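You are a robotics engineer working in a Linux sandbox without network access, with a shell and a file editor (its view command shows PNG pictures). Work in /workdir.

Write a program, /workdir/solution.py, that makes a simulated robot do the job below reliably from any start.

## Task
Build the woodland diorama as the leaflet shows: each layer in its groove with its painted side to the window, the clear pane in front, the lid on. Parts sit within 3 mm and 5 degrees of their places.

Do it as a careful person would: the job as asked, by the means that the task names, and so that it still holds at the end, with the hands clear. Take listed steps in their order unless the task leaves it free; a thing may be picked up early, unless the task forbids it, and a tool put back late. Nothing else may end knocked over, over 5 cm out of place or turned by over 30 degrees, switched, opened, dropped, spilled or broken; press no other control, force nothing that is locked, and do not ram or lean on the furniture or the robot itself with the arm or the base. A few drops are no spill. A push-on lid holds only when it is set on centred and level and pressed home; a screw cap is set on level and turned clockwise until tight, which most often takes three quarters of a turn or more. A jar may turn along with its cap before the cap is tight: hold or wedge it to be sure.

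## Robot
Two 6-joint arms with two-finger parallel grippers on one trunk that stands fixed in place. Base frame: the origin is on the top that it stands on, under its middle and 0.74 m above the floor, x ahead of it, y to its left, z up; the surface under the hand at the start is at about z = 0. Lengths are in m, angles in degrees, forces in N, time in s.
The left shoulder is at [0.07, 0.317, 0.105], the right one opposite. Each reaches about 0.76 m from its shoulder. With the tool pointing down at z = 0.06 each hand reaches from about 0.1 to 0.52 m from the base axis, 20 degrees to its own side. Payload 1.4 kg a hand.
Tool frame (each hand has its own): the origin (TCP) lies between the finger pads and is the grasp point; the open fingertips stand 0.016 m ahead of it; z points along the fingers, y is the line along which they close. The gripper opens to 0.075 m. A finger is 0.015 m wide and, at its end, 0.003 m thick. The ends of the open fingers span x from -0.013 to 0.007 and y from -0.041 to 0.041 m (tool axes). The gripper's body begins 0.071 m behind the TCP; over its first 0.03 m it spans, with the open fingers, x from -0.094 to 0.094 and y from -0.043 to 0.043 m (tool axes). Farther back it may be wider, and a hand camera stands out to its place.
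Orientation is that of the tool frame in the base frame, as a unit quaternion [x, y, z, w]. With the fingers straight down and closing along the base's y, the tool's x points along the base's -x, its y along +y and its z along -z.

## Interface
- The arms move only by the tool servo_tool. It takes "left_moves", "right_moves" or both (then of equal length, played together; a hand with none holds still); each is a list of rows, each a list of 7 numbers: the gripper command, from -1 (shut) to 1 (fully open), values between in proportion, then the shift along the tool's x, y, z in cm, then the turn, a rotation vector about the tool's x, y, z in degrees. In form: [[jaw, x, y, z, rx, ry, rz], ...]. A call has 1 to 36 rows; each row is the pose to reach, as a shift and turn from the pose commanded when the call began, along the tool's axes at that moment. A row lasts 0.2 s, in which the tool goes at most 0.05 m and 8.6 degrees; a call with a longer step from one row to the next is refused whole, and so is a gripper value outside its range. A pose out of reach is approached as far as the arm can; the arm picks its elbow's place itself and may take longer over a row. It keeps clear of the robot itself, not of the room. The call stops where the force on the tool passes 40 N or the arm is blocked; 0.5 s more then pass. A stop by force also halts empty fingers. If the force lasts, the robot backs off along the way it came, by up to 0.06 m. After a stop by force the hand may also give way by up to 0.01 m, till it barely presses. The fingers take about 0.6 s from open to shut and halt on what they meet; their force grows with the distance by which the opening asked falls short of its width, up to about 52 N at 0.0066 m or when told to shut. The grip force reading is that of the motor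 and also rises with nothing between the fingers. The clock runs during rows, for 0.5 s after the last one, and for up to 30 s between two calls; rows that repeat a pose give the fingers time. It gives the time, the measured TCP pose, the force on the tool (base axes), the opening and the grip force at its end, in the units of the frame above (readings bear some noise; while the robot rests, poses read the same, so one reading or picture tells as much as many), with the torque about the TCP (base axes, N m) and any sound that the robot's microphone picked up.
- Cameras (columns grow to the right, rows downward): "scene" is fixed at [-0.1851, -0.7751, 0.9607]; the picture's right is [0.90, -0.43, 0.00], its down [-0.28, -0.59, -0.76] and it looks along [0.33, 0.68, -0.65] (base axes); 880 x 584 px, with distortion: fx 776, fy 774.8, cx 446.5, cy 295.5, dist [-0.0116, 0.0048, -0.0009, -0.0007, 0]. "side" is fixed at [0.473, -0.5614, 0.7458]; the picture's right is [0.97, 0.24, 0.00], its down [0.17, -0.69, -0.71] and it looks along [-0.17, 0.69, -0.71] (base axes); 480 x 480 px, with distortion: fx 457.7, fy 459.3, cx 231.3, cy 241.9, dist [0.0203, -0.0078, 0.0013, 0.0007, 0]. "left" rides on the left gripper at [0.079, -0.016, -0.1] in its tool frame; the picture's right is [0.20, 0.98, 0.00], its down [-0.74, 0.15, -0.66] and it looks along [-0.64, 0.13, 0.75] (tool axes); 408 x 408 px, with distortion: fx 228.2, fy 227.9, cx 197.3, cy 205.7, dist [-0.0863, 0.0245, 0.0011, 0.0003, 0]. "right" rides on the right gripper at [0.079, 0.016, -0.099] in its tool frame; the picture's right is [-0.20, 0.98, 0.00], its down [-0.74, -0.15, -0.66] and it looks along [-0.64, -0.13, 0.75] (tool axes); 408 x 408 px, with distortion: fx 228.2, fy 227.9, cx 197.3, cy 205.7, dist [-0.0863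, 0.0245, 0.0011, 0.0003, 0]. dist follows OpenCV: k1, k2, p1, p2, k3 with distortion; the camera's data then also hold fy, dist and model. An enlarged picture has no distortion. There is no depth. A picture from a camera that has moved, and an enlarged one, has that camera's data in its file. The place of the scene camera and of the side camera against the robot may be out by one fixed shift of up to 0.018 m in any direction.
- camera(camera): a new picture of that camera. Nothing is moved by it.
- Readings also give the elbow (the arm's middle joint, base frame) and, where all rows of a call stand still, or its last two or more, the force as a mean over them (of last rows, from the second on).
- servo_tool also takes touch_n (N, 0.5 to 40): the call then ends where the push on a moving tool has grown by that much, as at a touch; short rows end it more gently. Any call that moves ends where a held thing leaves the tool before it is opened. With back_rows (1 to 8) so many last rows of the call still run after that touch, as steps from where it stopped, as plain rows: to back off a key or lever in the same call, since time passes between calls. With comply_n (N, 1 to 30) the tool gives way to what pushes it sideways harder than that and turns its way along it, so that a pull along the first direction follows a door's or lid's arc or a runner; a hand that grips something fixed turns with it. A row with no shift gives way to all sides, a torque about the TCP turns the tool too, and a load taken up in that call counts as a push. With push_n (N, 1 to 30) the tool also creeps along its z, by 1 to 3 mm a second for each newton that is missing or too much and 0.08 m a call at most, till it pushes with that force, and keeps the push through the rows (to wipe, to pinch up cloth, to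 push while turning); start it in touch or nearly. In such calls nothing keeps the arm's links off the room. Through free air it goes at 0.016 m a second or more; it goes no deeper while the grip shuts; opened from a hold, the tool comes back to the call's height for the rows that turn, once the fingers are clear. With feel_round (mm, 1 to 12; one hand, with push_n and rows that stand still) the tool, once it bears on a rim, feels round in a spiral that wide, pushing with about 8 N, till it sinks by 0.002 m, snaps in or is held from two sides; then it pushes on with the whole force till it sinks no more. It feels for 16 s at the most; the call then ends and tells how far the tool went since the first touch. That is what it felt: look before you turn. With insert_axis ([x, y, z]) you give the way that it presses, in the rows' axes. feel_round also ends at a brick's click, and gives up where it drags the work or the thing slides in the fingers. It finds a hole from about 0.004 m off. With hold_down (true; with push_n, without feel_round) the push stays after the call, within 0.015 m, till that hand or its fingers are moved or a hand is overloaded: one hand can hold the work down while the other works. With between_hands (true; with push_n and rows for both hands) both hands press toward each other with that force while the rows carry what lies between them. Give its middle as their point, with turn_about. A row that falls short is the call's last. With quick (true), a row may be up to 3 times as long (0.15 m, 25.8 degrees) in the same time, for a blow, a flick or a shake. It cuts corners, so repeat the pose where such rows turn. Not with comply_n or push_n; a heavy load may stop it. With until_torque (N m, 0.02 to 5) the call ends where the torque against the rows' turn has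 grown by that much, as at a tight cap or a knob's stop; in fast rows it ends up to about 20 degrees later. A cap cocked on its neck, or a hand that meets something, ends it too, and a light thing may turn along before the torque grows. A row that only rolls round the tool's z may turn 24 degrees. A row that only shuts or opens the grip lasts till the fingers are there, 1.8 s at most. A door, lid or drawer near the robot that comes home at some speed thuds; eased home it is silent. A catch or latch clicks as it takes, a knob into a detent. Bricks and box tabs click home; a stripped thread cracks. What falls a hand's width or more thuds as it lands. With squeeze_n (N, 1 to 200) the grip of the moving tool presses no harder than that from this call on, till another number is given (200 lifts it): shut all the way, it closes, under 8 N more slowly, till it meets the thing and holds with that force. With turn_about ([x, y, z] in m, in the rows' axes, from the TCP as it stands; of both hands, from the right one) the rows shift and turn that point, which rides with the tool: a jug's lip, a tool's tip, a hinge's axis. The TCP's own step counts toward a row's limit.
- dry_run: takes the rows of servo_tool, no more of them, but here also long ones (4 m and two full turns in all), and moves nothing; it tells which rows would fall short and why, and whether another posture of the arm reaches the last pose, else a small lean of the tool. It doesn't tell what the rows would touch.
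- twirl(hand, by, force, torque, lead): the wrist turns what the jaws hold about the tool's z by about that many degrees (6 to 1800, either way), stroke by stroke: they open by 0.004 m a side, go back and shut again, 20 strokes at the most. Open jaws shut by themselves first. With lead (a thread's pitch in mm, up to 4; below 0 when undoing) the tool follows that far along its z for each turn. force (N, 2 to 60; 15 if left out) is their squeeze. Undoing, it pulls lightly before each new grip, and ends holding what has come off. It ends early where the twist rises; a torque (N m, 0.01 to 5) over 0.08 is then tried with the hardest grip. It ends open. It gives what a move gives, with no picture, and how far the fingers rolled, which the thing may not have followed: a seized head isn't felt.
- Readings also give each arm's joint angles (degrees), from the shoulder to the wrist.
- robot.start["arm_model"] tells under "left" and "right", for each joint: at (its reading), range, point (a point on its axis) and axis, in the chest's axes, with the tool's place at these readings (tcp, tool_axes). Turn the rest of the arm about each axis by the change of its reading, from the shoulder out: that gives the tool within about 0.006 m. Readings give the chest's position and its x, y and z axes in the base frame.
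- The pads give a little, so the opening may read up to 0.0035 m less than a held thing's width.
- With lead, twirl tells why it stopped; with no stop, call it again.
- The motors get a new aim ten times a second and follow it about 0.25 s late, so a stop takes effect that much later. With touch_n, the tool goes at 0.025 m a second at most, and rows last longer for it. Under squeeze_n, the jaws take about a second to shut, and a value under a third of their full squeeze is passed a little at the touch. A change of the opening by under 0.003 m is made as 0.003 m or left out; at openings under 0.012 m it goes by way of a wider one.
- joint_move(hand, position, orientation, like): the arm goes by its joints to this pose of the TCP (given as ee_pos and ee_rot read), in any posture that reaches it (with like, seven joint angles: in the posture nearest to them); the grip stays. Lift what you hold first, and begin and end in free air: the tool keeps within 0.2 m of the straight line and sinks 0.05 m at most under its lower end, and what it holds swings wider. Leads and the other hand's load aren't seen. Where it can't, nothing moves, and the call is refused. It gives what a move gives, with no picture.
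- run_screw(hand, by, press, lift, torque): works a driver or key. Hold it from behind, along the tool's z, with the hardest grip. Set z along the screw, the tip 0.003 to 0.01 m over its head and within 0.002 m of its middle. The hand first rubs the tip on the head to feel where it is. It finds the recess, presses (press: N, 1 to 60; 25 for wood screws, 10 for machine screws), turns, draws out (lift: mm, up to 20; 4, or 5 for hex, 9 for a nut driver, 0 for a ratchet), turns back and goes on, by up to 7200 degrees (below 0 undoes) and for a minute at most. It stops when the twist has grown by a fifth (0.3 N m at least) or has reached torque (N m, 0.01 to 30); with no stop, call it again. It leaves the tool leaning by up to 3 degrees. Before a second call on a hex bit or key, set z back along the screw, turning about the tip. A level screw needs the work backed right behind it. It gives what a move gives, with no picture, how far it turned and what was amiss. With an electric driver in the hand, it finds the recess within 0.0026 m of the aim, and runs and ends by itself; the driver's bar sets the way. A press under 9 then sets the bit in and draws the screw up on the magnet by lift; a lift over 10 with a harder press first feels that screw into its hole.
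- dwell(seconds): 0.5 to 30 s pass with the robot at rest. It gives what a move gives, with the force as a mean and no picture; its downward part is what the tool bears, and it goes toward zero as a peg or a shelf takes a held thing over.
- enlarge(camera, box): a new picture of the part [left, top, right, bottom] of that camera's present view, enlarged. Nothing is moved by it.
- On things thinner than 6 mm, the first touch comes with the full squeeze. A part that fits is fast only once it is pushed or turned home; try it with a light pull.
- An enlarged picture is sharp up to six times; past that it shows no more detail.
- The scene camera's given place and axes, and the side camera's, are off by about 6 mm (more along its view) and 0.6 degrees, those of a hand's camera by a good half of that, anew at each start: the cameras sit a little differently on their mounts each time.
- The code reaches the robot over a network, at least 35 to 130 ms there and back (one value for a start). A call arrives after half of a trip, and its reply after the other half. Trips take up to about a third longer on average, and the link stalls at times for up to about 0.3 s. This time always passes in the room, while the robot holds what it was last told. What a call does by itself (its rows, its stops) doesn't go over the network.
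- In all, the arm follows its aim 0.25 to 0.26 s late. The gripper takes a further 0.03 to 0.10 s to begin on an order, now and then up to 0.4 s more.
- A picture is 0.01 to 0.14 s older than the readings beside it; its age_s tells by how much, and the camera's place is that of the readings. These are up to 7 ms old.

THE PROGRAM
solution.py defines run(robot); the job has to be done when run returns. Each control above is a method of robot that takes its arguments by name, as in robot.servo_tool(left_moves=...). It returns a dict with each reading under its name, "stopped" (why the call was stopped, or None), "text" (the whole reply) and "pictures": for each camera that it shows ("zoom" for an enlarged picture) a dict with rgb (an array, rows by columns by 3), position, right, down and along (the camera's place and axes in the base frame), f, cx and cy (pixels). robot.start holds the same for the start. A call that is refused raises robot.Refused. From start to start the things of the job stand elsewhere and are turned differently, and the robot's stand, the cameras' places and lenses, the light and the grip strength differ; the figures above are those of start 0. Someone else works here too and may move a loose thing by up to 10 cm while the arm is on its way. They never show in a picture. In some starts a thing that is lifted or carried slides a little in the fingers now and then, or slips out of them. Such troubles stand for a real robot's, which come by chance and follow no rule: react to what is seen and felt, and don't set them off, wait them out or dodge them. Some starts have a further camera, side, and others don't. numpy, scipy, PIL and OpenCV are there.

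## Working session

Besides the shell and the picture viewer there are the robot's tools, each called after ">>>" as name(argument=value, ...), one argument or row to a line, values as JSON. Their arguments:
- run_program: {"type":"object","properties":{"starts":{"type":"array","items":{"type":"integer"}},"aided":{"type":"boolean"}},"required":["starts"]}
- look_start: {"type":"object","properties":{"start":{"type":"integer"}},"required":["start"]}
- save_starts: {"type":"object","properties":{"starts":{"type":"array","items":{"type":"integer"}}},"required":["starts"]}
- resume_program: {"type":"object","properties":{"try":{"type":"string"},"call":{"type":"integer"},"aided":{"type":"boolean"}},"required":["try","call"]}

Start 0 reads:
time_s: 0.0
left_ee_pos: [0.157, 0.5356, 0.127]
left_ee_rot: [-0.005, 1.0, -0.002, -0.003]
left_ft_force: [-1.0, 0.1, -0.7]
left_moment: [0.0, -0.01, -0.01]
left_width: 0.075
left_grasp_force: 0.1
left_joint angles: [-59.0, 1.0, 0.0, 103.2, 76.2, 90.3, -58.4]
left_elbow: [0.0728, 0.3209, 0.369]
right_ee_pos: [0.3989, -0.2969, 0.1308]
right_ee_rot: [0.003, 1.0, 0.004, 0.003]
right_ft_force: [-0.2, 0.4, 0.6]
right_moment: [0.03, -0.05, -0.02]
right_width: 0.075
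right_grasp_force: 0.0
right_joint angles: [0.2, 24.8, 0.0, 72.8, 82.0, 89.5, 0.6]
right_elbow: [0.191, -0.2991, 0.345]
chest position: [-0.0002, -0.0001, 0.1052]
chest axes: [[1.0, 0.0, 0.0], [0.0, 1.0, 0.0], [0.0, 0.0, 1.0]]
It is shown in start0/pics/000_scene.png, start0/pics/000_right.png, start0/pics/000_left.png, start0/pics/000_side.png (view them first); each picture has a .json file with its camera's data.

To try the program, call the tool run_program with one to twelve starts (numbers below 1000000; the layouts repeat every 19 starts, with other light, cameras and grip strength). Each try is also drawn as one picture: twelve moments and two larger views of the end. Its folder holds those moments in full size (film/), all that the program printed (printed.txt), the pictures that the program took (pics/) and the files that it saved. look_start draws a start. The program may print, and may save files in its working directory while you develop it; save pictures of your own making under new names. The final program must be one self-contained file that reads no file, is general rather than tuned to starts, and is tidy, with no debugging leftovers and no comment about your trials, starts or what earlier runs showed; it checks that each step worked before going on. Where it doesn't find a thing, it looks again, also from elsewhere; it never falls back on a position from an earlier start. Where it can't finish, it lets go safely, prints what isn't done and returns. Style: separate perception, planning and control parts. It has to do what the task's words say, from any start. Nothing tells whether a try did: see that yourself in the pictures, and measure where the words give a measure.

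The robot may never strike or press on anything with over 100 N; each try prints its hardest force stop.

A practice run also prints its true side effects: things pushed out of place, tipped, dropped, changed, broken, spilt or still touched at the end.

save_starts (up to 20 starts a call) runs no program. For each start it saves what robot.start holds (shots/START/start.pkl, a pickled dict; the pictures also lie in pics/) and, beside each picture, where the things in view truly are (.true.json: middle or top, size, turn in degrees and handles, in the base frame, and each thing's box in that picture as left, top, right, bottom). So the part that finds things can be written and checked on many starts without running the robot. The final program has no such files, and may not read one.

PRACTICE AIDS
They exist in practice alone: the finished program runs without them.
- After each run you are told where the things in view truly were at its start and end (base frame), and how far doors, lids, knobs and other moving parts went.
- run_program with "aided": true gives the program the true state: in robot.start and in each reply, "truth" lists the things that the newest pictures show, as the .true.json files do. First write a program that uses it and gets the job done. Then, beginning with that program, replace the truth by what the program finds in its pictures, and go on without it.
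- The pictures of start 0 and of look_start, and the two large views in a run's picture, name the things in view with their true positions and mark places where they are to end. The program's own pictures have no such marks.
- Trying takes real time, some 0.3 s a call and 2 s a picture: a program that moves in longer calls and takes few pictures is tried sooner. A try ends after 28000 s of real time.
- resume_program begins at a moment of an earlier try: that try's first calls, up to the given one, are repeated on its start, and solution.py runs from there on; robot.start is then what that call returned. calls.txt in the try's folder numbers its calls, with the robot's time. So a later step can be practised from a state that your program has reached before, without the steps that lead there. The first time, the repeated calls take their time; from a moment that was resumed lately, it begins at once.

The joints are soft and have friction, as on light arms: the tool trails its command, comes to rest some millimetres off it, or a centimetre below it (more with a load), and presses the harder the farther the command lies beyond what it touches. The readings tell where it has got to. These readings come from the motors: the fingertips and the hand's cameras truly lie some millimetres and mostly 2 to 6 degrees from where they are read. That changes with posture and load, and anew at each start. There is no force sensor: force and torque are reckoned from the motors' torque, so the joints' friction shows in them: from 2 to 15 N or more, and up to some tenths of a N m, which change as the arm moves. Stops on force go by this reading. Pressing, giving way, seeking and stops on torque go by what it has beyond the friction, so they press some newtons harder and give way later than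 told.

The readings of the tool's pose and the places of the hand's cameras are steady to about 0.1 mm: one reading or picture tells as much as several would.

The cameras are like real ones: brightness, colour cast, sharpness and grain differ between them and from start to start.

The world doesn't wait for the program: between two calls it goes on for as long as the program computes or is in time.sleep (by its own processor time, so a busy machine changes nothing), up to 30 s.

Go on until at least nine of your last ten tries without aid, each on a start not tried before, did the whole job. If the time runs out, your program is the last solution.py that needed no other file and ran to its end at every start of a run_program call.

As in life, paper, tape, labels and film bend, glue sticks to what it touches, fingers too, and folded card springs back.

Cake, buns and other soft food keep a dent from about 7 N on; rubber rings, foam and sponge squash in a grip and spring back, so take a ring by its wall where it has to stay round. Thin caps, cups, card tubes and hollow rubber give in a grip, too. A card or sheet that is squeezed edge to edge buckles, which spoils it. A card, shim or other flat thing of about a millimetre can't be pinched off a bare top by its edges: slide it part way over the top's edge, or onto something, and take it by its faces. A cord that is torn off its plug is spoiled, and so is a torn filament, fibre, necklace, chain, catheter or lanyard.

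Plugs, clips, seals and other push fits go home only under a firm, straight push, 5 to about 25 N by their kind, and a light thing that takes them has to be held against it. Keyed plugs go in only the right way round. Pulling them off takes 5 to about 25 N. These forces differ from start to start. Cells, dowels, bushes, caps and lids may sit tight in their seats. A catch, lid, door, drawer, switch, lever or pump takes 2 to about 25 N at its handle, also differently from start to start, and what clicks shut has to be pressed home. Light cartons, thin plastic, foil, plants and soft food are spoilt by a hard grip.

```bash
cd /workdir; ls -laR . | head -50; for f in start0/pics/*.json; do echo $f; cat $f; echo; done; nproc; free -g; python3 -c "import cv2,scipy,numpy;print(cv2.__version__,scipy.__version__,numpy.__version__)"
```

```text
.:
total 16
drwxr-xr-x  4 agent agent 4096 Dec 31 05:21 .
drwxr-xr-x 22 root  root  4096 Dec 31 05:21 ..
drwxr-xr-x  2 agent agent 4096 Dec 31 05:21 pics
drwxr-xr-x  3 agent agent 4096 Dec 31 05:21 start0

./pics:
total 8
drwxr-xr-x 2 agent agent 4096 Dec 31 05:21 .
drwxr-xr-x 4 agent agent 4096 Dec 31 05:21 ..

./start0:
total 12
drwxr-xr-x 3 agent agent 4096 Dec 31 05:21 .
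drwxr-xr-x 4 agent agent 4096 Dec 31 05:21 ..
drwxr-xr-x 2 agent agent 4096 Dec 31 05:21 pics

./start0/pics:
total 1600
drwxr-xr-x 2 agent agent   4096 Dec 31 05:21 .
drwxr-xr-x 3 agent agent   4096 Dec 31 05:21 ..
-rw-r--r-- 1 agent agent    274 Jan  1  1970 000_left.json
-rw-r--r-- 1 agent agent 256985 Jan  1  1970 000_left.png
-rw-r--r-- 1 agent agent    276 Jan  1  1970 000_right.json
-rw-r--r-- 1 agent agent 216680 Jan  1  1970 000_right.png
-rw-r--r-- 1 agent agent    280 Jan  1  1970 000_scene.json
-rw-r--r-- 1 agent agent 797975 Jan  1  1970 000_scene.png
-rw-r--r-- 1 agent agent    275 Jan  1  1970 000_side.json
-rw-r--r-- 1 agent agent 335927 Jan  1  1970 000_side.png
start0/pics/000_left.json
{"position": [0.0793, 0.5188, 0.2277], "right": [-0.2136, 0.9769, -0.0025], "down": [0.7424, 0.164, 0.6496], "along": [0.635, 0.137, -0.7603], "f": 228.2, "cx": 197.3, "cy": 205.7, "fy": 227.9, "dist": [-0.0863, 0.0245, 0.0011, 0.0003, 0], "model": "radial", "age_s": 0.103}
start0/pics/000_right.json
{"position": [0.3194, -0.282, 0.2293], "right": [0.2094, 0.9778, 0.0078], "down": [0.7343, -0.1625, 0.659], "along": [0.6456, -0.1324, -0.7521], "f": 228.2, "cx": 197.3, "cy": 205.7, "fy": 227.9, "dist": [-0.0863, 0.0245, 0.0011, 0.0003, 0], "model": "radial", "age_s": 0.097}
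start0/pics/000_scene.json
{"position": [-0.1851, -0.7751, 0.9607], "right": [0.9012, -0.4334, 0.0], "down": [-0.2838, -0.5901, -0.7558], "along": [0.3276, 0.6811, -0.6548], "f": 776.0, "cx": 446.5, "cy": 295.5, "fy": 774.8, "dist": [-0.0116, 0.0048, -0.0009, -0.0007, 0], "model": "radial", "age_s": 0.105}
start0/pics/000_side.json
{"position": [0.473, -0.5614, 0.7458], "right": [0.9716, 0.2368, 0.0], "down": [0.1671, -0.6856, -0.7085], "along": [-0.1678, 0.6884, -0.7057], "f": 457.7, "cx": 231.3, "cy": 241.9, "fy": 459.3, "dist": [0.0203, -0.0078, 0.0013, 0.0007, 0], "model": "radial", "age_s": 0.085}
2
               total        used        free      shared  buff/cache   available
Mem:               3           0           3           0           0           3
Swap:              0           0           0
4.12.0 1.16.1 2.3.5
```

View /workdir/start0/pics/000_scene.png

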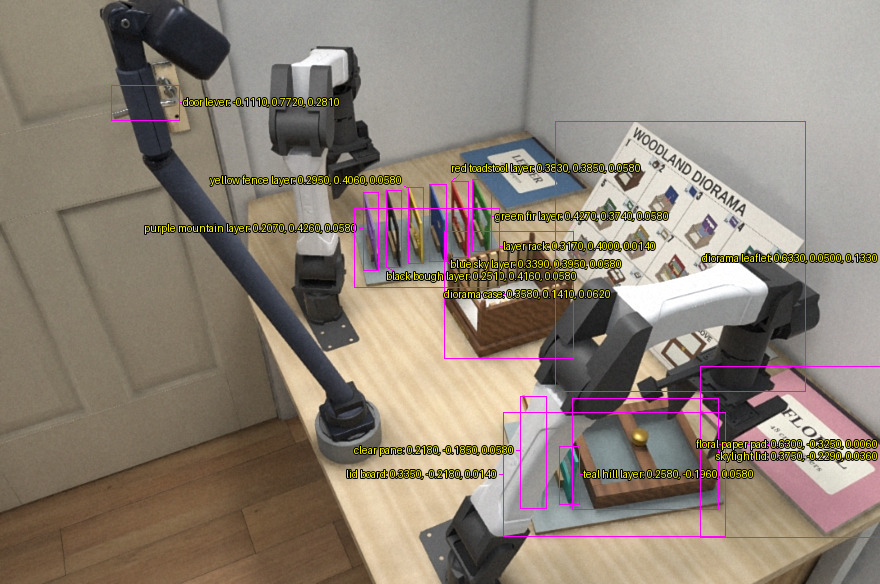

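View /workdir/start0/pics/000_right.png

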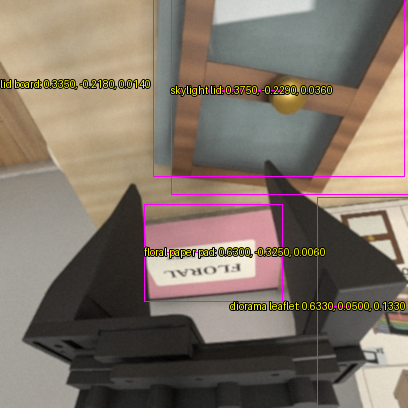

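View /workdir/start0/pics/000_left.png

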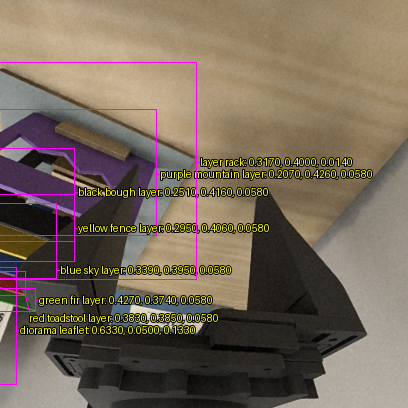

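View /workdir/start0/pics/000_side.png

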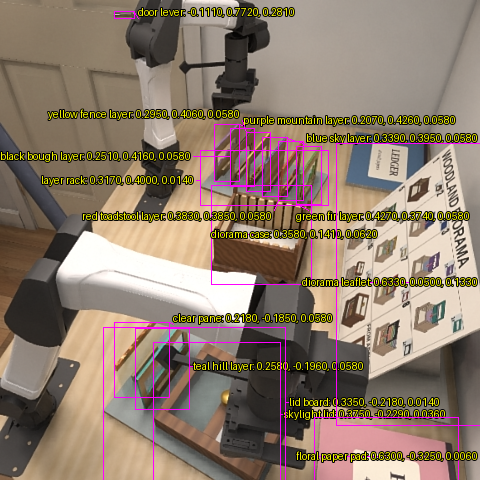

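>>> save_starts(
  starts=[0,1,2,3,4,5,6,7,8,9,10,11,12,13,14,15,16,17,18],
)

```text
shots/0: start.pkl, pics/000_scene.true.json, pics/000_right.true.json, pics/000_left.true.json, pics/000_side.true.json
shots/1: start.pkl, pics/000_scene.true.json, pics/000_right.true.json, pics/000_left.true.json, pics/000_side.true.json
shots/2: start.pkl, pics/000_scene.true.json, pics/000_right.true.json, pics/000_left.true.json, pics/000_side.true.json
shots/3: start.pkl, pics/000_scene.true.json, pics/000_right.true.json, pics/000_left.true.json, pics/000_side.true.json
shots/4: start.pkl, pics/000_scene.true.json, pics/000_right.true.json, pics/000_left.true.json, pics/000_side.true.json
shots/5: start.pkl, pics/000_scene.true.json, pics/000_right.true.json, pics/000_left.true.json, pics/000_side.true.json
shots/6: start.pkl, pics/000_scene.true.json, pics/000_right.true.json, pics/000_left.true.json, pics/000_side.true.json
shots/7: start.pkl, pics/000_scene.true.json, pics/000_right.true.json, pics/000_left.true.json, pics/000_side.true.json
shots/8: start.pkl, pics/000_scene.true.json, pics/000_right.true.json, pics/000_left.true.json, pics/000_side.true.json
shots/9: start.pkl, pics/000_scene.true.json, pics/000_right.true.json, pics/000_left.true.json, pics/000_side.true.json
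shots/10: start.pkl, pics/000_scene.true.json, pics/000_right.true.json, pics/000_left.true.json, pics/000_side.true.json
shots/11: start.pkl, pics/000_scene.true.json, pics/000_right.true.json, pics/000_left.true.json, pics/000_side.true.json
shots/12: start.pkl, pics/000_scene.true.json, pics/000_right.true.json, pics/000_left.true.json, pics/000_side.true.json
shots/13: start.pkl, pics/000_scene.true.json, pics/000_right.true.json, pics/000_left.true.json, pics/000_side.true.json
shots/14: start.pkl, pics/000_scene.true.json, pics/000_right.true.json, pics/000_left.true.json, pics/000_side.true.json
shots/15: start.pkl, pics/000_scene.true.json, pics/000_right.true.json, pics/000_left.true.json, pics/000_side.true.json
shots/16: start.pkl, pics/000_scene.true.json, pics/000_right.true.json, pics/000_left.true.json, pics/000_side.true.json
shots/17: start.pkl, pics/000_scene.true.json, pics/000_right.true.json, pics/000_left.true.json, pics/000_side.true.json
shots/18: start.pkl, pics/000_scene.true.json, pics/000_right.true.json, pics/000_left.true.json, pics/000_side.true.json
```

```bash
cd /workdir; ls shots/0 shots/0/pics; cat shots/0/pics/000_scene.true.json; echo; python3 -c "
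import pickle
d=pickle.load(open('shots/0/start.pkl','rb'))
for k,v in d.items():
    if k=='pictures':
        for c,p in v.items(): print(c,{a:(b if a!='rgb' else b.shape) for a,b in p.items()})
    else: print(k,repr(v))
"
```

```text
shots/0:
pics
start.pkl

shots/0/pics:
000_left.json
000_left.png
000_left.true.json
000_right.json
000_right.png
000_right.true.json
000_scene.json
000_scene.png
000_scene.true.json
000_side.json
000_side.png
000_side.true.json
{"time_s": 0.0, "things": [{"name": "diorama case", "centre": [0.358, 0.141, 0.062], "size": [0.16, 0.184, 0.123], "yaw": -93.0, "tilt": 0, "foot_top_z": [0.0, 0.123], "box": [444, 231, 573, 358]}, {"name": "blue sky layer", "centre": [0.339, 0.395, 0.058], "size": [0.13, 0.004, 0.1], "yaw": -103.0, "tilt": 0, "foot_top_z": [0.008, 0.108], "box": [429, 184, 446, 261]}, {"name": "purple mountain layer", "centre": [0.207, 0.426, 0.058], "size": [0.13, 0.004, 0.1], "yaw": -103.0, "tilt": 0, "foot_top_z": [0.008, 0.108], "box": [363, 192, 378, 270]}, {"name": "teal hill layer", "centre": [0.258, -0.196, 0.058], "size": [0.13, 0.004, 0.1], "yaw": -106.0, "tilt": 0, "foot_top_z": [0.008, 0.108], "box": [559, 446, 579, 504]}, {"name": "green fir layer", "centre": [0.427, 0.374, 0.058], "size": [0.13, 0.004, 0.1], "yaw": -103.0, "tilt": 0, "foot_top_z": [0.008, 0.108], "box": [472, 179, 491, 251]}, {"name": "yellow fence layer", "centre": [0.295, 0.406, 0.058], "size": [0.13, 0.004, 0.1], "yaw": -103.0, "tilt": 0, "foot_top_z": [0.008, 0.108], "box": [408, 187, 423, 263]}, {"name": "red toadstool layer", "centre": [0.383, 0.385, 0.058], "size": [0.13, 0.004, 0.1], "yaw": -103.0, "tilt": 0, "foot_top_z": [0.008, 0.108], "box": [451, 181, 468, 257]}, {"name": "black bough layer", "centre": [0.251, 0.416, 0.058], "size": [0.13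, 0.004, 0.1], "yaw": -103.0, "tilt": 0, "foot_top_z": [0.008, 0.108], "box": [386, 190, 401, 267]}, {"name": "clear pane", "centre": [0.218, -0.185, 0.058], "size": [0.13, 0.004, 0.1], "yaw": -106.0, "tilt": 0, "foot_top_z": [0.008, 0.108], "box": [520, 396, 546, 508]}, {"name": "skylight lid", "centre": [0.375, -0.229, 0.036], "size": [0.158, 0.182, 0.055], "yaw": -106.0, "tilt": 0, "foot_top_z": [0.008, 0.063], "box": [572, 398, 718, 509]}, {"name": "lid board", "centre": [0.335, -0.218, 0.014], "size": [0.2, 0.28, 0.028], "yaw": -106.0, "tilt": 0, "foot_top_z": [0.0, 0.028], "box": [503, 412, 725, 536]}, {"name": "layer rack", "centre": [0.317, 0.4, 0.014], "size": [0.2, 0.28, 0.028], "yaw": -103.0, "tilt": 0, "foot_top_z": [0.0, 0.028], "box": [354, 208, 499, 287]}, {"name": "floral paper pad", "centre": [0.63, -0.325, 0.006], "size": [0.254, 0.203, 0.011], "yaw": -88.0, "tilt": 0, "foot_top_z": [0.0, 0.011], "box": [700, 366, 898, 537]}, {"name": "door lever", "centre": [-0.111, 0.772, 0.281], "handles": [[-0.142, 0.694, 0.282]], "moves": "turns", "axis": [0.0, -1.0, 0.0], "pivot": [-0.072, 0.752, 0.28], "now": -0.0, "shut_open": [0.0, 40.0], "box": [111, 85, 179, 120]}, {"name": "diorama leaflet", "centre": [0.633, 0.05, 0.133], "size": [0.42, 0.193, 0.265], "yaw": -90.0, "tilt": 0, "foot_top_z": [0.0, 0.265], "box": [555, 121, 805, 391]}]}
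stopped None
text 'time_s: 0.0\nleft_ee_pos: [0.157, 0.5356, 0.127]\nleft_ee_rot: [-0.005, 1.0, -0.002, -0.003]\nleft_ft_force: [-1.0, 0.1, -0.7]\nleft_moment: [0.0, -0.01, -0.01]\nleft_width: 0.075\nleft_grasp_force: 0.1\nleft_joint angles: [-59.0, 1.0, 0.0, 103.2, 76.2, 90.3, -58.4]\nleft_elbow: [0.0728, 0.3209, 0.369]\nright_ee_pos: [0.3989, -0.2969, 0.1308]\nright_ee_rot: [0.003, 1.0, 0.004, 0.003]\nright_ft_force: [-0.2, 0.4, 0.6]\nright_moment: [0.03, -0.05, -0.02]\nright_width: 0.075\nright_grasp_force: 0.0\nright_joint angles: [0.2, 24.8, 0.0, 72.8, 82.0, 89.5, 0.6]\nright_elbow: [0.191, -0.2991, 0.345]\nchest position: [-0.0002, -0.0001, 0.1052]\nchest axes: [[1.0, 0.0, 0.0], [0.0, 1.0, 0.0], [0.0, 0.0, 1.0]]'
time_s 0.0
left_ee_pos [0.157, 0.5356, 0.127]
left_ee_rot [-0.005, 1.0, -0.002, -0.003]
left_ft_force [-1.0, 0.1, -0.7]
left_moment [0.0, -0.01, -0.01]
left_width 0.075
left_grasp_force 0.1
left_joint angles [-59.0, 1.0, 0.0, 103.2, 76.2, 90.3, -58.4]
left_elbow [0.0728, 0.3209, 0.369]
right_ee_pos [0.3989, -0.2969, 0.1308]
right_ee_rot [0.003, 1.0, 0.004, 0.003]
right_ft_force [-0.2, 0.4, 0.6]
right_moment [0.03, -0.05, -0.02]
right_width 0.075
right_grasp_force 0.0
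right_joint angles [0.2, 24.8, 0.0, 72.8, 82.0, 89.5, 0.6]
right_elbow [0.191, -0.2991, 0.345]
chest position [-0.0002, -0.0001, 0.1052]
chest axes [[1.0, 0.0, 0.0], [0.0, 1.0, 0.0], [0.0, 0.0, 1.0]]
scene {'position': array([-0.1851, -0.7751,  0.9607]), 'right': array([ 0.9012, -0.4334,  0.    ]), 'down': array([-0.2838, -0.5901, -0.7558]), 'along': array([ 0.3276,  0.6811, -0.6548]), 'f': 776.0, 'cx': 446.5, 'cy': 295.5, 'fy': 774.8, 'dist': array([-0.0116,  0.0048, -0.0009, -0.0007,  0.    ]), 'model': 'radial', 'age_s': 0.105, 'rgb': (584, 880, 3)}
right {'position': array([ 0.3194, -0.282 ,  0.2293]), 'right': array([0.2094, 0.9778, 0.0078]), 'down': array([ 0.7343, -0.1625,  0.659 ]), 'along': array([ 0.6456, -0.1324, -0.7521]), 'f': 228.2, 'cx': 197.3, 'cy': 205.7, 'fy': 227.9, 'dist': array([-0.0863,  0.0245,  0.0011,  0.0003,  0.    ]), 'model': 'radial', 'age_s': 0.097, 'rgb': (408, 408, 3)}
left {'position': array([0.0793, 0.5188, 0.2277]), 'right': array([-0.2136,  0.9769, -0.0025]), 'down': array([0.7424, 0.164 , 0.6496]), 'along': array([ 0.635 ,  0.137 , -0.7603]), 'f': 228.2, 'cx': 197.3, 'cy': 205.7, 'fy': 227.9, 'dist': array([-0.0863,  0.0245,  0.0011,  0.0003,  0.    ]), 'model': 'radial', 'age_s': 0.103, 'rgb': (408, 408, 3)}
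side {'position': array([ 0.473 , -0.5614,  0.7458]), 'right': array([0.9716, 0.2368, 0.    ]), 'down': array([ 0.1671, -0.6856, -0.7085]), 'along': array([-0.1678,  0.6884, -0.7057]), 'f': 457.7, 'cx': 231.3, 'cy': 241.9, 'fy': 459.3, 'dist': array([ 0.0203, -0.0078,  0.0013,  0.0007,  0.    ]), 'model': 'radial', 'age_s': 0.085, 'rgb': (480, 480, 3)}
arm_model {'left': {'at': [-58.97, 0.97, 0.0, 103.22, 76.18, 90.28, -58.37], 'range': [[-148.0, 173.0], [-88.0, 118.0], [0.0, 0.0], [2.0, 175.0], [-88.0, 88.0], [2.0, 178.0], [-118.0, 118.0]], 'point': [[0.06, 0.3, -0.0409], [0.0703, 0.3171, 0.0], [0.0703, 0.3171, 0.0], [0.0726, 0.3209, 0.264], [0.2027, 0.5371, 0.2621], [0.2228, 0.5705, 0.1879], [0.2021, 0.5366, 0.1528]], 'axis': [[0.0, 0.0, -1.0], [-0.8569, 0.5155, 0.0], [0.0, 0.0, 0.0], [-0.8569, 0.5155, 0.0], [-0.8569, 0.5155, 0.0], [0.5155, 0.8569, -0.0064], [0.0076, 0.003, 1.0]], 'slides': [False, False, False, False, False, False, False], 'tcp': [0.1571, 0.5357, 0.0221], 'tool_axes': [[-0.9999, -0.0105, 0.0076], [-0.0105, 0.9999, -0.0029], [-0.0076, -0.003, -1.0]]}, 'right': {'at': [0.21, 24.84, 0.0, 72.83, 82.0, 89.52, 0.62], 'range': [[-148.0, 173.0], [-88.0, 118.0], [0.0, 0.0], [2.0, 175.0], [-88.0, 88.0], [2.0, 178.0], [-118.0, 118.0]], 'point': [[0.06, -0.3, -0.0409], [0.08, -0.2999, 0.0], [0.08, -0.2999, 0.0], [0.1909, -0.2995, 0.2396], [0.4417, -0.2986, 0.2664], [0.4817, -0.2985, 0.1926], [0.4424, -0.2983, 0.1571]], 'axis': [[0.0, 0.0, 1.0], [-0.0036, 1.0, 0.0], [0.0, 0.0, 0.0], [-0.0036, 1.0, 0.0], [-0.0036, 1.0, 0.0], [-1.0, -0.0036, -0.0058], [0.0057, 0.0083, -0.9999]], 'slides': [False, False, False, False, False, False, False], 'tcp': [0.3991, -0.2969, 0.0258], 'tool_axes': [[-1.0, 0.0072, -0.0057], [0.0072, 0.9999, 0.0084], [0.0057, 0.0083, -0.9999]]}}
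```

```bash
cd /workdir; mkdir -p v; python3 -c "
import pickle,cv2,numpy as np
ims=[]
for s in range(19):
    d=pickle.load(open(f'shots/{s}/start.pkl','rb'))
    print(s,{c:(p['rgb'].shape,np.round(p['position'],2).tolist(),p['f']) for c,p in d['pictures'].items()})
    im=d['pictures']['scene']['rgb'][:,:,::-1].copy()
    im=cv2.resize(im,(880,584))
    cv2.putText(im,str(s),(10,30),0,1,(0,0,255),2)
    ims.append(im)
ims.append(ims[0]*0)
for k in range(5):
    a=ims[4*k:4*k+4]
    cv2.imwrite(f'v/sc{k}.png',np.vstack([np.hstack(a[:2]),np.hstack(a[2:])]))
"
```

```text
0 {'scene': ((584, 880, 3), [-0.19, -0.78, 0.96], 776.0), 'right': ((408, 408, 3), [0.32, -0.28, 0.23], 228.2), 'left': ((408, 408, 3), [0.08, 0.52, 0.23], 228.2), 'side': ((480, 480, 3), [0.47, -0.56, 0.75], 457.7)}
1 {'scene': ((584, 880, 3), [-0.03, -0.75, 1.05], 776.0), 'right': ((408, 408, 3), [0.32, -0.28, 0.23], 228.2), 'left': ((408, 408, 3), [0.08, 0.52, 0.23], 228.2), 'side': ((480, 480, 3), [-0.62, -0.91, 1.15], 660.8)}
2 {'scene': ((584, 880, 3), [-0.06, -0.97, 1.2], 762.6), 'right': ((408, 408, 3), [0.32, -0.28, 0.23], 228.2), 'left': ((408, 408, 3), [0.32, 0.28, 0.23], 228.2), 'side': ((480, 480, 3), [-0.3, 0.0, 1.42], 660.8)}
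3 {'scene': ((584, 880, 3), [-0.2, -0.39, 0.76], 637.0), 'right': ((408, 408, 3), [0.32, -0.28, 0.23], 228.2), 'left': ((408, 408, 3), [0.08, 0.52, 0.23], 228.2), 'side': ((480, 480, 3), [-0.58, -0.82, 1.24], 660.8)}
4 {'scene': ((584, 880, 3), [0.5, -1.45, 1.11], 776.0), 'right': ((408, 408, 3), [0.12, -0.5, 0.23], 228.2), 'left': ((408, 408, 3), [0.32, 0.28, 0.23], 228.2), 'side': ((480, 480, 3), [0.06, -0.09, 1.08], 468.8)}
5 {'scene': ((584, 880, 3), [-0.32, -0.89, 1.06], 776.0), 'right': ((408, 408, 3), [0.32, -0.28, 0.23], 228.2), 'left': ((408, 408, 3), [0.32, 0.28, 0.23], 228.2), 'side': ((480, 480, 3), [-0.85, -1.69, 1.26], 660.8)}
6 {'scene': ((584, 880, 3), [-0.13, -0.46, 0.82], 578.5), 'right': ((408, 408, 3), [0.32, -0.28, 0.23], 228.2), 'left': ((408, 408, 3), [0.11, 0.61, 0.22], 228.2), 'side': ((480, 480, 3), [-0.44, -0.94, 1.31], 660.8)}
7 {'scene': ((584, 880, 3), [-0.37, -0.66, 0.84], 744.5), 'right': ((408, 408, 3), [0.32, -0.28, 0.23], 228.2), 'left': ((408, 408, 3), [0.32, 0.28, 0.22], 228.2), 'side': ((480, 480, 3), [-0.58, -1.18, 0.6], 660.8)}
8 {'scene': ((584, 880, 3), [-0.12, -0.66, 1.11], 776.0), 'right': ((408, 408, 3), [0.32, -0.28, 0.23], 228.2), 'left': ((408, 408, 3), [0.08, 0.52, 0.23], 228.2), 'side': ((480, 480, 3), [0.62, -0.94, 1.41], 660.8)}
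9 {'scene': ((584, 880, 3), [-0.02, -0.74, 0.88], 583.7), 'right': ((408, 408, 3), [0.1, -0.51, 0.23], 228.2), 'left': ((408, 408, 3), [0.32, 0.28, 0.22], 228.2), 'side': ((480, 480, 3), [-0.58, -0.99, 1.43], 660.8)}
10 {'scene': ((584, 880, 3), [-0.31, -0.48, 0.66], 727.8), 'right': ((408, 408, 3), [0.32, -0.28, 0.23], 228.2), 'left': ((408, 408, 3), [0.08, 0.52, 0.23], 228.2), 'side': ((480, 480, 3), [-0.96, -1.16, 1.49], 660.8)}
11 {'scene': ((584, 880, 3), [-0.51, -1.21, 1.32], 776.0), 'right': ((408, 408, 3), [0.32, -0.28, 0.23], 228.2), 'left': ((408, 408, 3), [0.32, 0.28, 0.23], 228.2), 'side': ((480, 480, 3), [-0.1, -0.16, 1.1], 465.7)}
12 {'scene': ((584, 880, 3), [-0.18, -0.38, 0.78], 674.0), 'right': ((408, 408, 3), [0.32, -0.28, 0.23], 228.2), 'left': ((408, 408, 3), [0.08, 0.52, 0.23], 228.2), 'side': ((480, 480, 3), [-0.56, -0.8, 1.26], 660.8)}
13 {'scene': ((584, 880, 3), [-0.36, -1.06, 1.16], 776.0), 'right': ((408, 408, 3), [0.32, -0.28, 0.23], 228.2), 'left': ((408, 408, 3), [0.08, 0.52, 0.23], 228.2), 'side': ((480, 480, 3), [0.56, -0.83, 0.93], 660.8)}
14 {'scene': ((584, 880, 3), [-0.53, -0.82, 1.31], 776.0), 'right': ((408, 408, 3), [0.32, -0.28, 0.23], 228.2), 'left': ((408, 408, 3), [0.08, 0.52, 0.23], 228.2), 'side': ((480, 480, 3), [0.06, -0.53, 0.8], 452.6)}
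15 {'scene': ((584, 880, 3), [-0.13, -0.51, 0.77], 562.1), 'right': ((408, 408, 3), [0.32, -0.28, 0.23], 228.2), 'left': ((408, 408, 3), [0.08, 0.52, 0.23], 228.2), 'side': ((480, 480, 3), [-0.65, -1.33, 1.55], 660.8)}
16 {'scene': ((584, 880, 3), [-0.32, -0.82, 1.43], 776.0), 'right': ((408, 408, 3), [0.32, -0.28, 0.23], 228.2), 'left': ((408, 408, 3), [0.11, 0.61, 0.22], 228.2), 'side': ((480, 480, 3), [-0.07, -0.38, 0.88], 460.1)}
17 {'scene': ((584, 880, 3), [-0.44, -1.14, 1.36], 776.0), 'right': ((408, 408, 3), [0.32, -0.28, 0.23], 228.2), 'left': ((408, 408, 3), [0.32, 0.28, 0.23], 228.2), 'side': ((480, 480, 3), [0.4, -1.03, 1.08], 660.8)}
18 {'scene': ((584, 880, 3), [-0.11, 0.32, 0.96], 726.9), 'right': ((408, 408, 3), [0.32, -0.28, 0.23], 228.2), 'left': ((408, 408, 3), [0.32, 0.28, 0.23], 228.2), 'side': ((480, 480, 3), [0.47, 0.31, 0.96], 538.3)}
```

View /workdir/v/sc0.png

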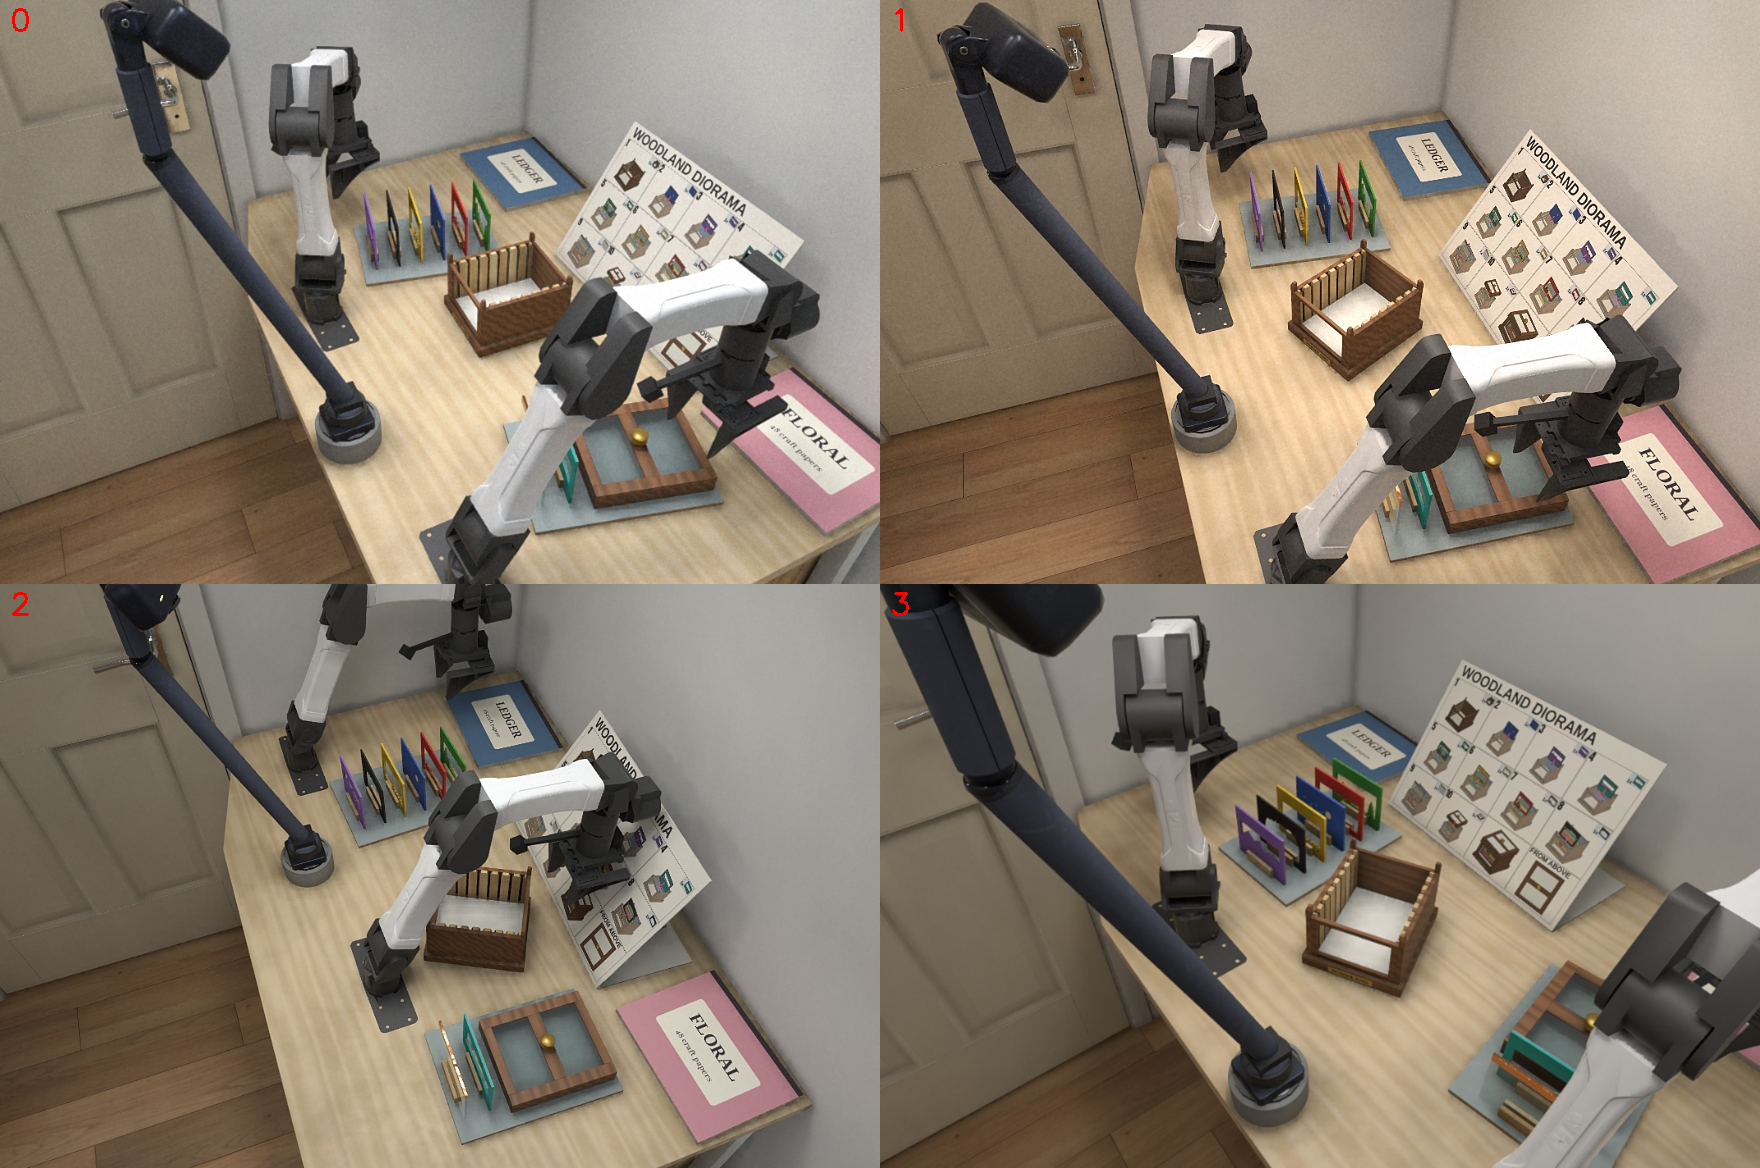

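```bash
cd /workdir; python3 -c "
import json,glob
for s in range(19):
    T={}
    for f in glob.glob(f'shots/{s}/pics/*.true.json'):
        for t in json.load(open(f))['things']: T[t['name']]=t
    print('==',s)
    for n in ['diorama case','layer rack','lid board','skylight lid','diorama leaflet','clear pane']:
        t=T.get(n)
        print('  ',n,t and (t['centre'],t['size'],t['yaw']))
    print('   ',[(n.split()[0],t['centre'][:2],t['yaw']) for n,t in T.items() if n.endswith('layer')])
    print('   ',[(n,t['centre'],t.get('size')) for n,t in T.items() if not n.endswith('layer') and n not in ['diorama case','layer rack','lid board','skylight lid','diorama leaflet','clear pane']])
" | cut -c1-420 > truths.txt; head -45 truths.txt
```

```text
== 0
   diorama case ([0.358, 0.141, 0.062], [0.16, 0.184, 0.123], -93.0)
   layer rack ([0.317, 0.4, 0.014], [0.2, 0.28, 0.028], -103.0)
   lid board ([0.335, -0.218, 0.014], [0.2, 0.28, 0.028], -106.0)
   skylight lid ([0.375, -0.229, 0.036], [0.158, 0.182, 0.055], -106.0)
   diorama leaflet ([0.633, 0.05, 0.133], [0.42, 0.193, 0.265], -90.0)
   clear pane ([0.218, -0.185, 0.058], [0.13, 0.004, 0.1], -106.0)
    [('blue', [0.339, 0.395], -103.0), ('purple', [0.207, 0.426], -103.0), ('teal', [0.258, -0.196], -106.0), ('green', [0.427, 0.374], -103.0), ('yellow', [0.295, 0.406], -103.0), ('red', [0.383, 0.385], -103.0), ('black', [0.251, 0.416], -103.0)]
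    [('floral paper pad', [0.63, -0.325, 0.006], [0.254, 0.203, 0.011]), ('door lever', [-0.111, 0.772, 0.281], None)]
== 1
   diorama case ([0.3, 0.125, 0.062], [0.16, 0.184, 0.123], -66.0)
   layer rack ([0.311, 0.418, 0.014], [0.2, 0.28, 0.028], -97.0)
   lid board ([0.349, -0.222, 0.014], [0.2, 0.28, 0.028], -96.0)
   skylight lid ([0.391, -0.226, 0.036], [0.158, 0.182, 0.055], -96.0)
   diorama leaflet ([0.622, 0.05, 0.133], [0.42, 0.193, 0.265], -89.0)
   clear pane ([0.228, -0.209, 0.058], [0.13, 0.004, 0.1], -96.0)
    [('blue', [0.333, 0.415], -97.0), ('purple', [0.199, 0.431], -97.0), ('teal', [0.269, -0.213], -96.0), ('green', [0.423, 0.404], -97.0), ('yellow', [0.289, 0.42], -97.0), ('red', [0.378, 0.409], -97.0), ('black', [0.244, 0.426], -97.0)]
    [('floral paper pad', [0.63, -0.325, 0.006], [0.254, 0.203, 0.011]), ('door lever', [-0.111, 0.772, 0.281], None)]
== 2
   diorama case ([0.261, -0.261, 0.062], [0.16, 0.184, 0.123], -119.0)
   layer rack ([0.243, 0.119, 0.014], [0.2, 0.28, 0.028], -87.0)
   lid board ([0.231, -0.532, 0.014], [0.2, 0.28, 0.028], -92.0)
   skylight lid ([0.273, -0.533, 0.036], [0.158, 0.182, 0.055], -92.0)
   diorama leaflet ([0.519, -0.247, 0.133], [0.42, 0.193, 0.265], -93.0)
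   clear pane ([0.109, -0.527, 0.058], [0.13, 0.004, 0.1], -92.0)
    [('blue', [0.265, 0.12], -87.0), ('purple', [0.13, 0.114], -87.0), ('teal', [0.151, -0.528], -92.0), ('green', [0.355, 0.125], -87.0), ('yellow', [0.22, 0.118], -87.0), ('red', [0.31, 0.122], -87.0), ('black', [0.175, 0.116], -87.0)]
    [('ledger paper pad', [0.53, 0.26, 0.006], [0.254, 0.203, 0.011]), ('floral paper pad', [0.53, -0.625, 0.006], [0.254, 0.203, 0.011])]
== 3
   diorama case ([0.274, 0.119, 0.062], [0.16, 0.184, 0.123], -62.0)
   layer rack ([0.338, 0.368, 0.014], [0.2, 0.28, 0.028], -86.0)
   lid board ([0.337, -0.213, 0.014], [0.2, 0.28, 0.028], -79.0)
   skylight lid ([0.378, -0.205, 0.036], [0.158, 0.182, 0.055], -79.0)
   diorama leaflet None
   clear pane ([0.217, -0.236, 0.058], [0.13, 0.004, 0.1], -79.0)
    [('blue', [0.36, 0.37], -86.0), ('purple', [0.226, 0.361], -86.0), ('teal', [0.258, -0.228], -79.0), ('green', [0.45, 0.376], -86.0), ('yellow', [0.315, 0.367], -86.0), ('red', [0.405, 0.373], -86.0), ('black', [0.27, 0.364], -86.0)]
    [('floral paper pad', [0.63, -0.325, 0.006], [0.254, 0.203, 0.011]), ('door lever', [-0.111, 0.772, 0.281], None)]
== 4
   diorama case ([0.396, -0.097, 0.082], [0.16, 0.184, 0.123], 99.0)
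   layer rack ([0.283, 0.109, 0.014], [0.2, 0.28, 0.028], -105.0)
   lid board ([0.306, -0.431, 0.014], [0.2, 0.28, 0.028], -87.0)
   skylight lid ([0.348, -0.429, 0.036], [0.158, 0.182, 0.055], -87.0)
   diorama leaflet None
   clear pane ([0.184, -0.437, 0.058], [0.13, 0.004, 0.1], -87.0)
    [('blue', [0.304, 0.103], -105.0), ('purple', [0.174, 0.138], -105.0), ('teal', [0.226, -0.435], -87.0), ('green', [0.392, 0.081], -105.0), ('yellow', [0.261, 0.115], -105.0), ('red', [0.348, 0.092], -105.0), ('black', [0.217, 0.126], -105.0)]
    [('ledger paper pad', [0.58, 0.31, 0.006], [0.254, 0.203, 0.011]), ('floral paper pad', [0.58, -0.575, 0.006], [0.254, 0.203, 0.011])]
```

```bash
cd /workdir; python3 -c "
import json,glob
for s in range(19):
    T={}
    for f in glob.glob(f'shots/{s}/pics/*.true.json'):
        for t in json.load(open(f))['things']: T[t['name']]=t
    o=f'{s}: '
    for n in ['diorama case','layer rack','lid board','skylight lid','diorama leaflet']:
        t=T.get(n)
        o+=n.split()[1]+(str(t['centre'][:2] if n!='diorama case' else t['centre'])+str(int(t['yaw'])) if t else ' None')+' '
    print(o)
    L=[(t['centre'][0],n.split()[0],int(t['yaw']),t['centre'][1],t['tilt']) for n,t in T.items() if n.endswith('layer') or n.endswith('pane')]
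    print('    ',' '.join(f'{n}:{x},{y},{a}'+('T' if tl else '') for x,n,a,y,tl in sorted(L)))
    print('    ',[(n,t['centre'],t.get('size')) for n,t in T.items() if not n.endswith('layer') and n not in ['diorama case','layer rack','lid board','skylight lid','diorama leaflet','clear pane','floral paper pad','ledger paper pad','door lever']])
"
```

```text
0: case[0.358, 0.141, 0.062]-93 rack[0.317, 0.4]-103 board[0.335, -0.218]-106 lid[0.375, -0.229]-106 leaflet[0.633, 0.05]-90 
     purple:0.207,0.426,-103 clear:0.218,-0.185,-106 black:0.251,0.416,-103 teal:0.258,-0.196,-106 yellow:0.295,0.406,-103 blue:0.339,0.395,-103 red:0.383,0.385,-103 green:0.427,0.374,-103
     []
1: case[0.3, 0.125, 0.062]-66 rack[0.311, 0.418]-97 board[0.349, -0.222]-96 lid[0.391, -0.226]-96 leaflet[0.622, 0.05]-89 
     purple:0.199,0.431,-97 clear:0.228,-0.209,-96 black:0.244,0.426,-97 teal:0.269,-0.213,-96 yellow:0.289,0.42,-97 blue:0.333,0.415,-97 red:0.378,0.409,-97 green:0.423,0.404,-97
     []
2: case[0.261, -0.261, 0.062]-119 rack[0.243, 0.119]-87 board[0.231, -0.532]-92 lid[0.273, -0.533]-92 leaflet[0.519, -0.247]-93 
     clear:0.109,-0.527,-92 purple:0.13,0.114,-87 teal:0.151,-0.528,-92 black:0.175,0.116,-87 yellow:0.22,0.118,-87 blue:0.265,0.12,-87 red:0.31,0.122,-87 green:0.355,0.125,-87
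     []
3: case[0.274, 0.119, 0.062]-62 rack[0.338, 0.368]-86 board[0.337, -0.213]-79 lid[0.378, -0.205]-79 leaflet None 
     clear:0.217,-0.236,-79 purple:0.226,0.361,-86 teal:0.258,-0.228,-79 black:0.27,0.364,-86 yellow:0.315,0.367,-86 blue:0.36,0.37,-86 red:0.405,0.373,-86 green:0.45,0.376,-86
     []
4: case[0.396, -0.097, 0.082]99 rack[0.283, 0.109]-105 board[0.306, -0.431]-87 lid[0.348, -0.429]-87 leaflet None 
     purple:0.174,0.138,-105 clear:0.184,-0.437,-87 black:0.217,0.126,-105 teal:0.226,-0.435,-87 yellow:0.261,0.115,-105 blue:0.304,0.103,-105 red:0.348,0.092,-105 green:0.392,0.081,-105
     []
5: case[0.275, -0.209, 0.062]-79 rack[0.272, 0.154]-82 board[0.27, -0.456]-98 lid[0.311, -0.462]-98 leaflet[0.577, -0.165]-88 
     clear:0.149,-0.439,-98 purple:0.16,0.138,-82 teal:0.191,-0.445,-98 black:0.205,0.145,-82 yellow:0.249,0.151,-82 blue:0.294,0.157,-82 red:0.338,0.163,-82 green:0.383,0.17,-82
     []
6: case[0.365, 0.133, 0.062]-93 rack[0.334, 0.417]-103 board[0.329, -0.237]-109 lid[0.369, -0.25]-109 leaflet None 
     clear:0.213,-0.198,-109 purple:0.224,0.443,-103 teal:0.253,-0.211,-109 black:0.268,0.432,-103 yellow:0.312,0.423,-103 blue:0.355,0.412,-103 red:0.399,0.401,-103 green:0.443,0.391,-103
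     []
7: case[0.283, -0.258, 0.062]-82 rack[0.227, 0.073]-81 board[0.266, -0.537]-89 lid[0.308, -0.536]-89 leaflet[0.525, -0.24]-90 
     purple:0.115,0.055,-81 clear:0.144,-0.539,-89 black:0.159,0.062,-81 teal:0.186,-0.538,-89 yellow:0.204,0.069,-81 blue:0.248,0.076,-81 red:0.293,0.083,-81 green:0.337,0.091,-81
     []
8: case[0.4, 0.101, 0.062]-98 rack[0.297, 0.425]-110 board[0.343, -0.22]-93 lid[0.385, -0.222]-93 leaflet[0.63, 0.077]-90 
     purple:0.191,0.464,-110 clear:0.221,-0.214,-93 black:0.234,0.448,-110 teal:0.263,-0.216,-93 yellow:0.276,0.433,-110 blue:0.318,0.417,-110 red:0.36,0.401,-110 green:0.402,0.386,-110
     []
9: case[0.342, -0.234, 0.062]-84 rack[0.256, 0.077]-71 board[0.281, -0.489]-85 lid[0.323, -0.485]-85 leaflet None 
     purple:0.15,0.04,-71 clear:0.16,-0.499,-85 black:0.192,0.055,-71 teal:0.202,-0.495,-85 yellow:0.235,0.07,-71 blue:0.277,0.084,-71 red:0.32,0.099,-71 green:0.362,0.114,-71
     []
10: case[0.373, 0.131, 0.062]-104 rack[0.314, 0.368]-95 board[0.333, -0.243]-111 lid[0.372, -0.259]-111 leaflet None 
     purple:0.201,0.378,-95 clear:0.219,-0.199,-111 black:0.246,0.374,-95 teal:0.258,-0.214,-111 yellow:0.291,0.37,-95 blue:0.336,0.366,-95 red:0.38,0.362,-95 green:0.425,0.358,-95
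     []
11: case[0.244, -0.216, 0.062]-79 rack[0.261, 0.086]-81 board[0.27, -0.499]-104 lid[0.311, -0.509]-104 leaflet[0.564, -0.155]-86 
     purple:0.149,0.069,-81 clear:0.152,-0.468,-104 teal:0.193,-0.479,-104 black:0.194,0.076,-81 yellow:0.238,0.083,-81 blue:0.283,0.09,-81 red:0.327,0.097,-81 green:0.372,0.104,-81
     []
12: case[0.256, 0.119, 0.062]-105 rack[0.345, 0.408]-101 board[0.348, -0.201]-92 lid[0.39, -0.203]-92 leaflet[0.627, 0.084]-90 
     clear:0.226,-0.197,-92 purple:0.234,0.428,-101 teal:0.268,-0.198,-92 black:0.279,0.42,-101 yellow:0.323,0.412,-101 blue:0.367,0.404,-101 red:0.411,0.395,-101 green:0.455,0.387,-101
     []
13: case[0.389, 0.129, 0.062]-115 rack[0.318, 0.417]-69 board[0.359, -0.214]-91 lid[0.401, -0.215]-91 leaflet[0.625, 0.06]-90 
     purple:0.212,0.376,-69 clear:0.237,-0.212,-91 black:0.254,0.393,-69 teal:0.279,-0.213,-91 yellow:0.296,0.409,-69 blue:0.338,0.425,-69 red:0.38,0.442,-69 green:0.422,0.458,-69
     []
14: case[0.324, 0.108, 0.062]-63 rack[0.362, 0.377]-88 board[0.318, -0.246]-95 lid[0.36, -0.25]-95 leaflet[0.624, 0.04]-93 
     clear:0.197,-0.234,-95 teal:0.239,-0.238,-95 purple:0.249,0.372,-88 black:0.294,0.374,-88 yellow:0.339,0.376,-88 blue:0.384,0.378,-88 red:0.429,0.38,-88 green:0.474,0.382,-88
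     []
15: case[0.245, 0.119, 0.062]-82 rack[0.329, 0.422]-90 board[0.312, -0.231]-116 lid[0.35, -0.249]-116 leaflet[0.619, 0.063]-89 
     clear:0.202,-0.178,-116 purple:0.216,0.422,-90 teal:0.24,-0.196,-116 black:0.261,0.422,-90 yellow:0.306,0.422,-90 blue:0.351,0.422,-90 red:0.396,0.422,-90 green:0.441,0.422,-90
     []
16: case[0.385, 0.128, 0.062]-99 rack[0.321, 0.406]-81 board[0.358, -0.2]-87 lid[0.4, -0.197]-87 leaflet[0.624, 0.049]-88 
     purple:0.21,0.388,-81 clear:0.236,-0.206,-87 black:0.254,0.396,-81 teal:0.278,-0.204,-87 yellow:0.299,0.403,-81 blue:0.343,0.41,-81 red:0.387,0.417,-81 green:0.432,0.424,-81
     []
17: case[0.235, -0.207, 0.062]-113 rack[0.311, 0.121]-89 board[0.288, -0.465]-104 lid[0.329, -0.475]-104 leaflet[0.573, -0.164]-88 
     clear:0.17,-0.435,-104 purple:0.198,0.12,-89 teal:0.211,-0.445,-104 black:0.243,0.12,-89 yellow:0.288,0.121,-89 blue:0.333,0.122,-89 red:0.378,0.122,-89 green:0.423,0.123,-89
     []
18: case[0.276, -0.21, 0.062]-79 rack[0.246, 0.086]-102 board[0.287, -0.47]-80 lid[0.328, -0.463]-80 leaflet[0.559, -0.2]-90 
     purple:0.136,0.11,-102 clear:0.166,-0.491,-80 black:0.18,0.1,-102 teal:0.208,-0.484,-80 yellow:0.224,0.091,-102 blue:0.268,0.081,-102 red:0.312,0.071,-102 green:0.356,0.062,-102
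     []
```

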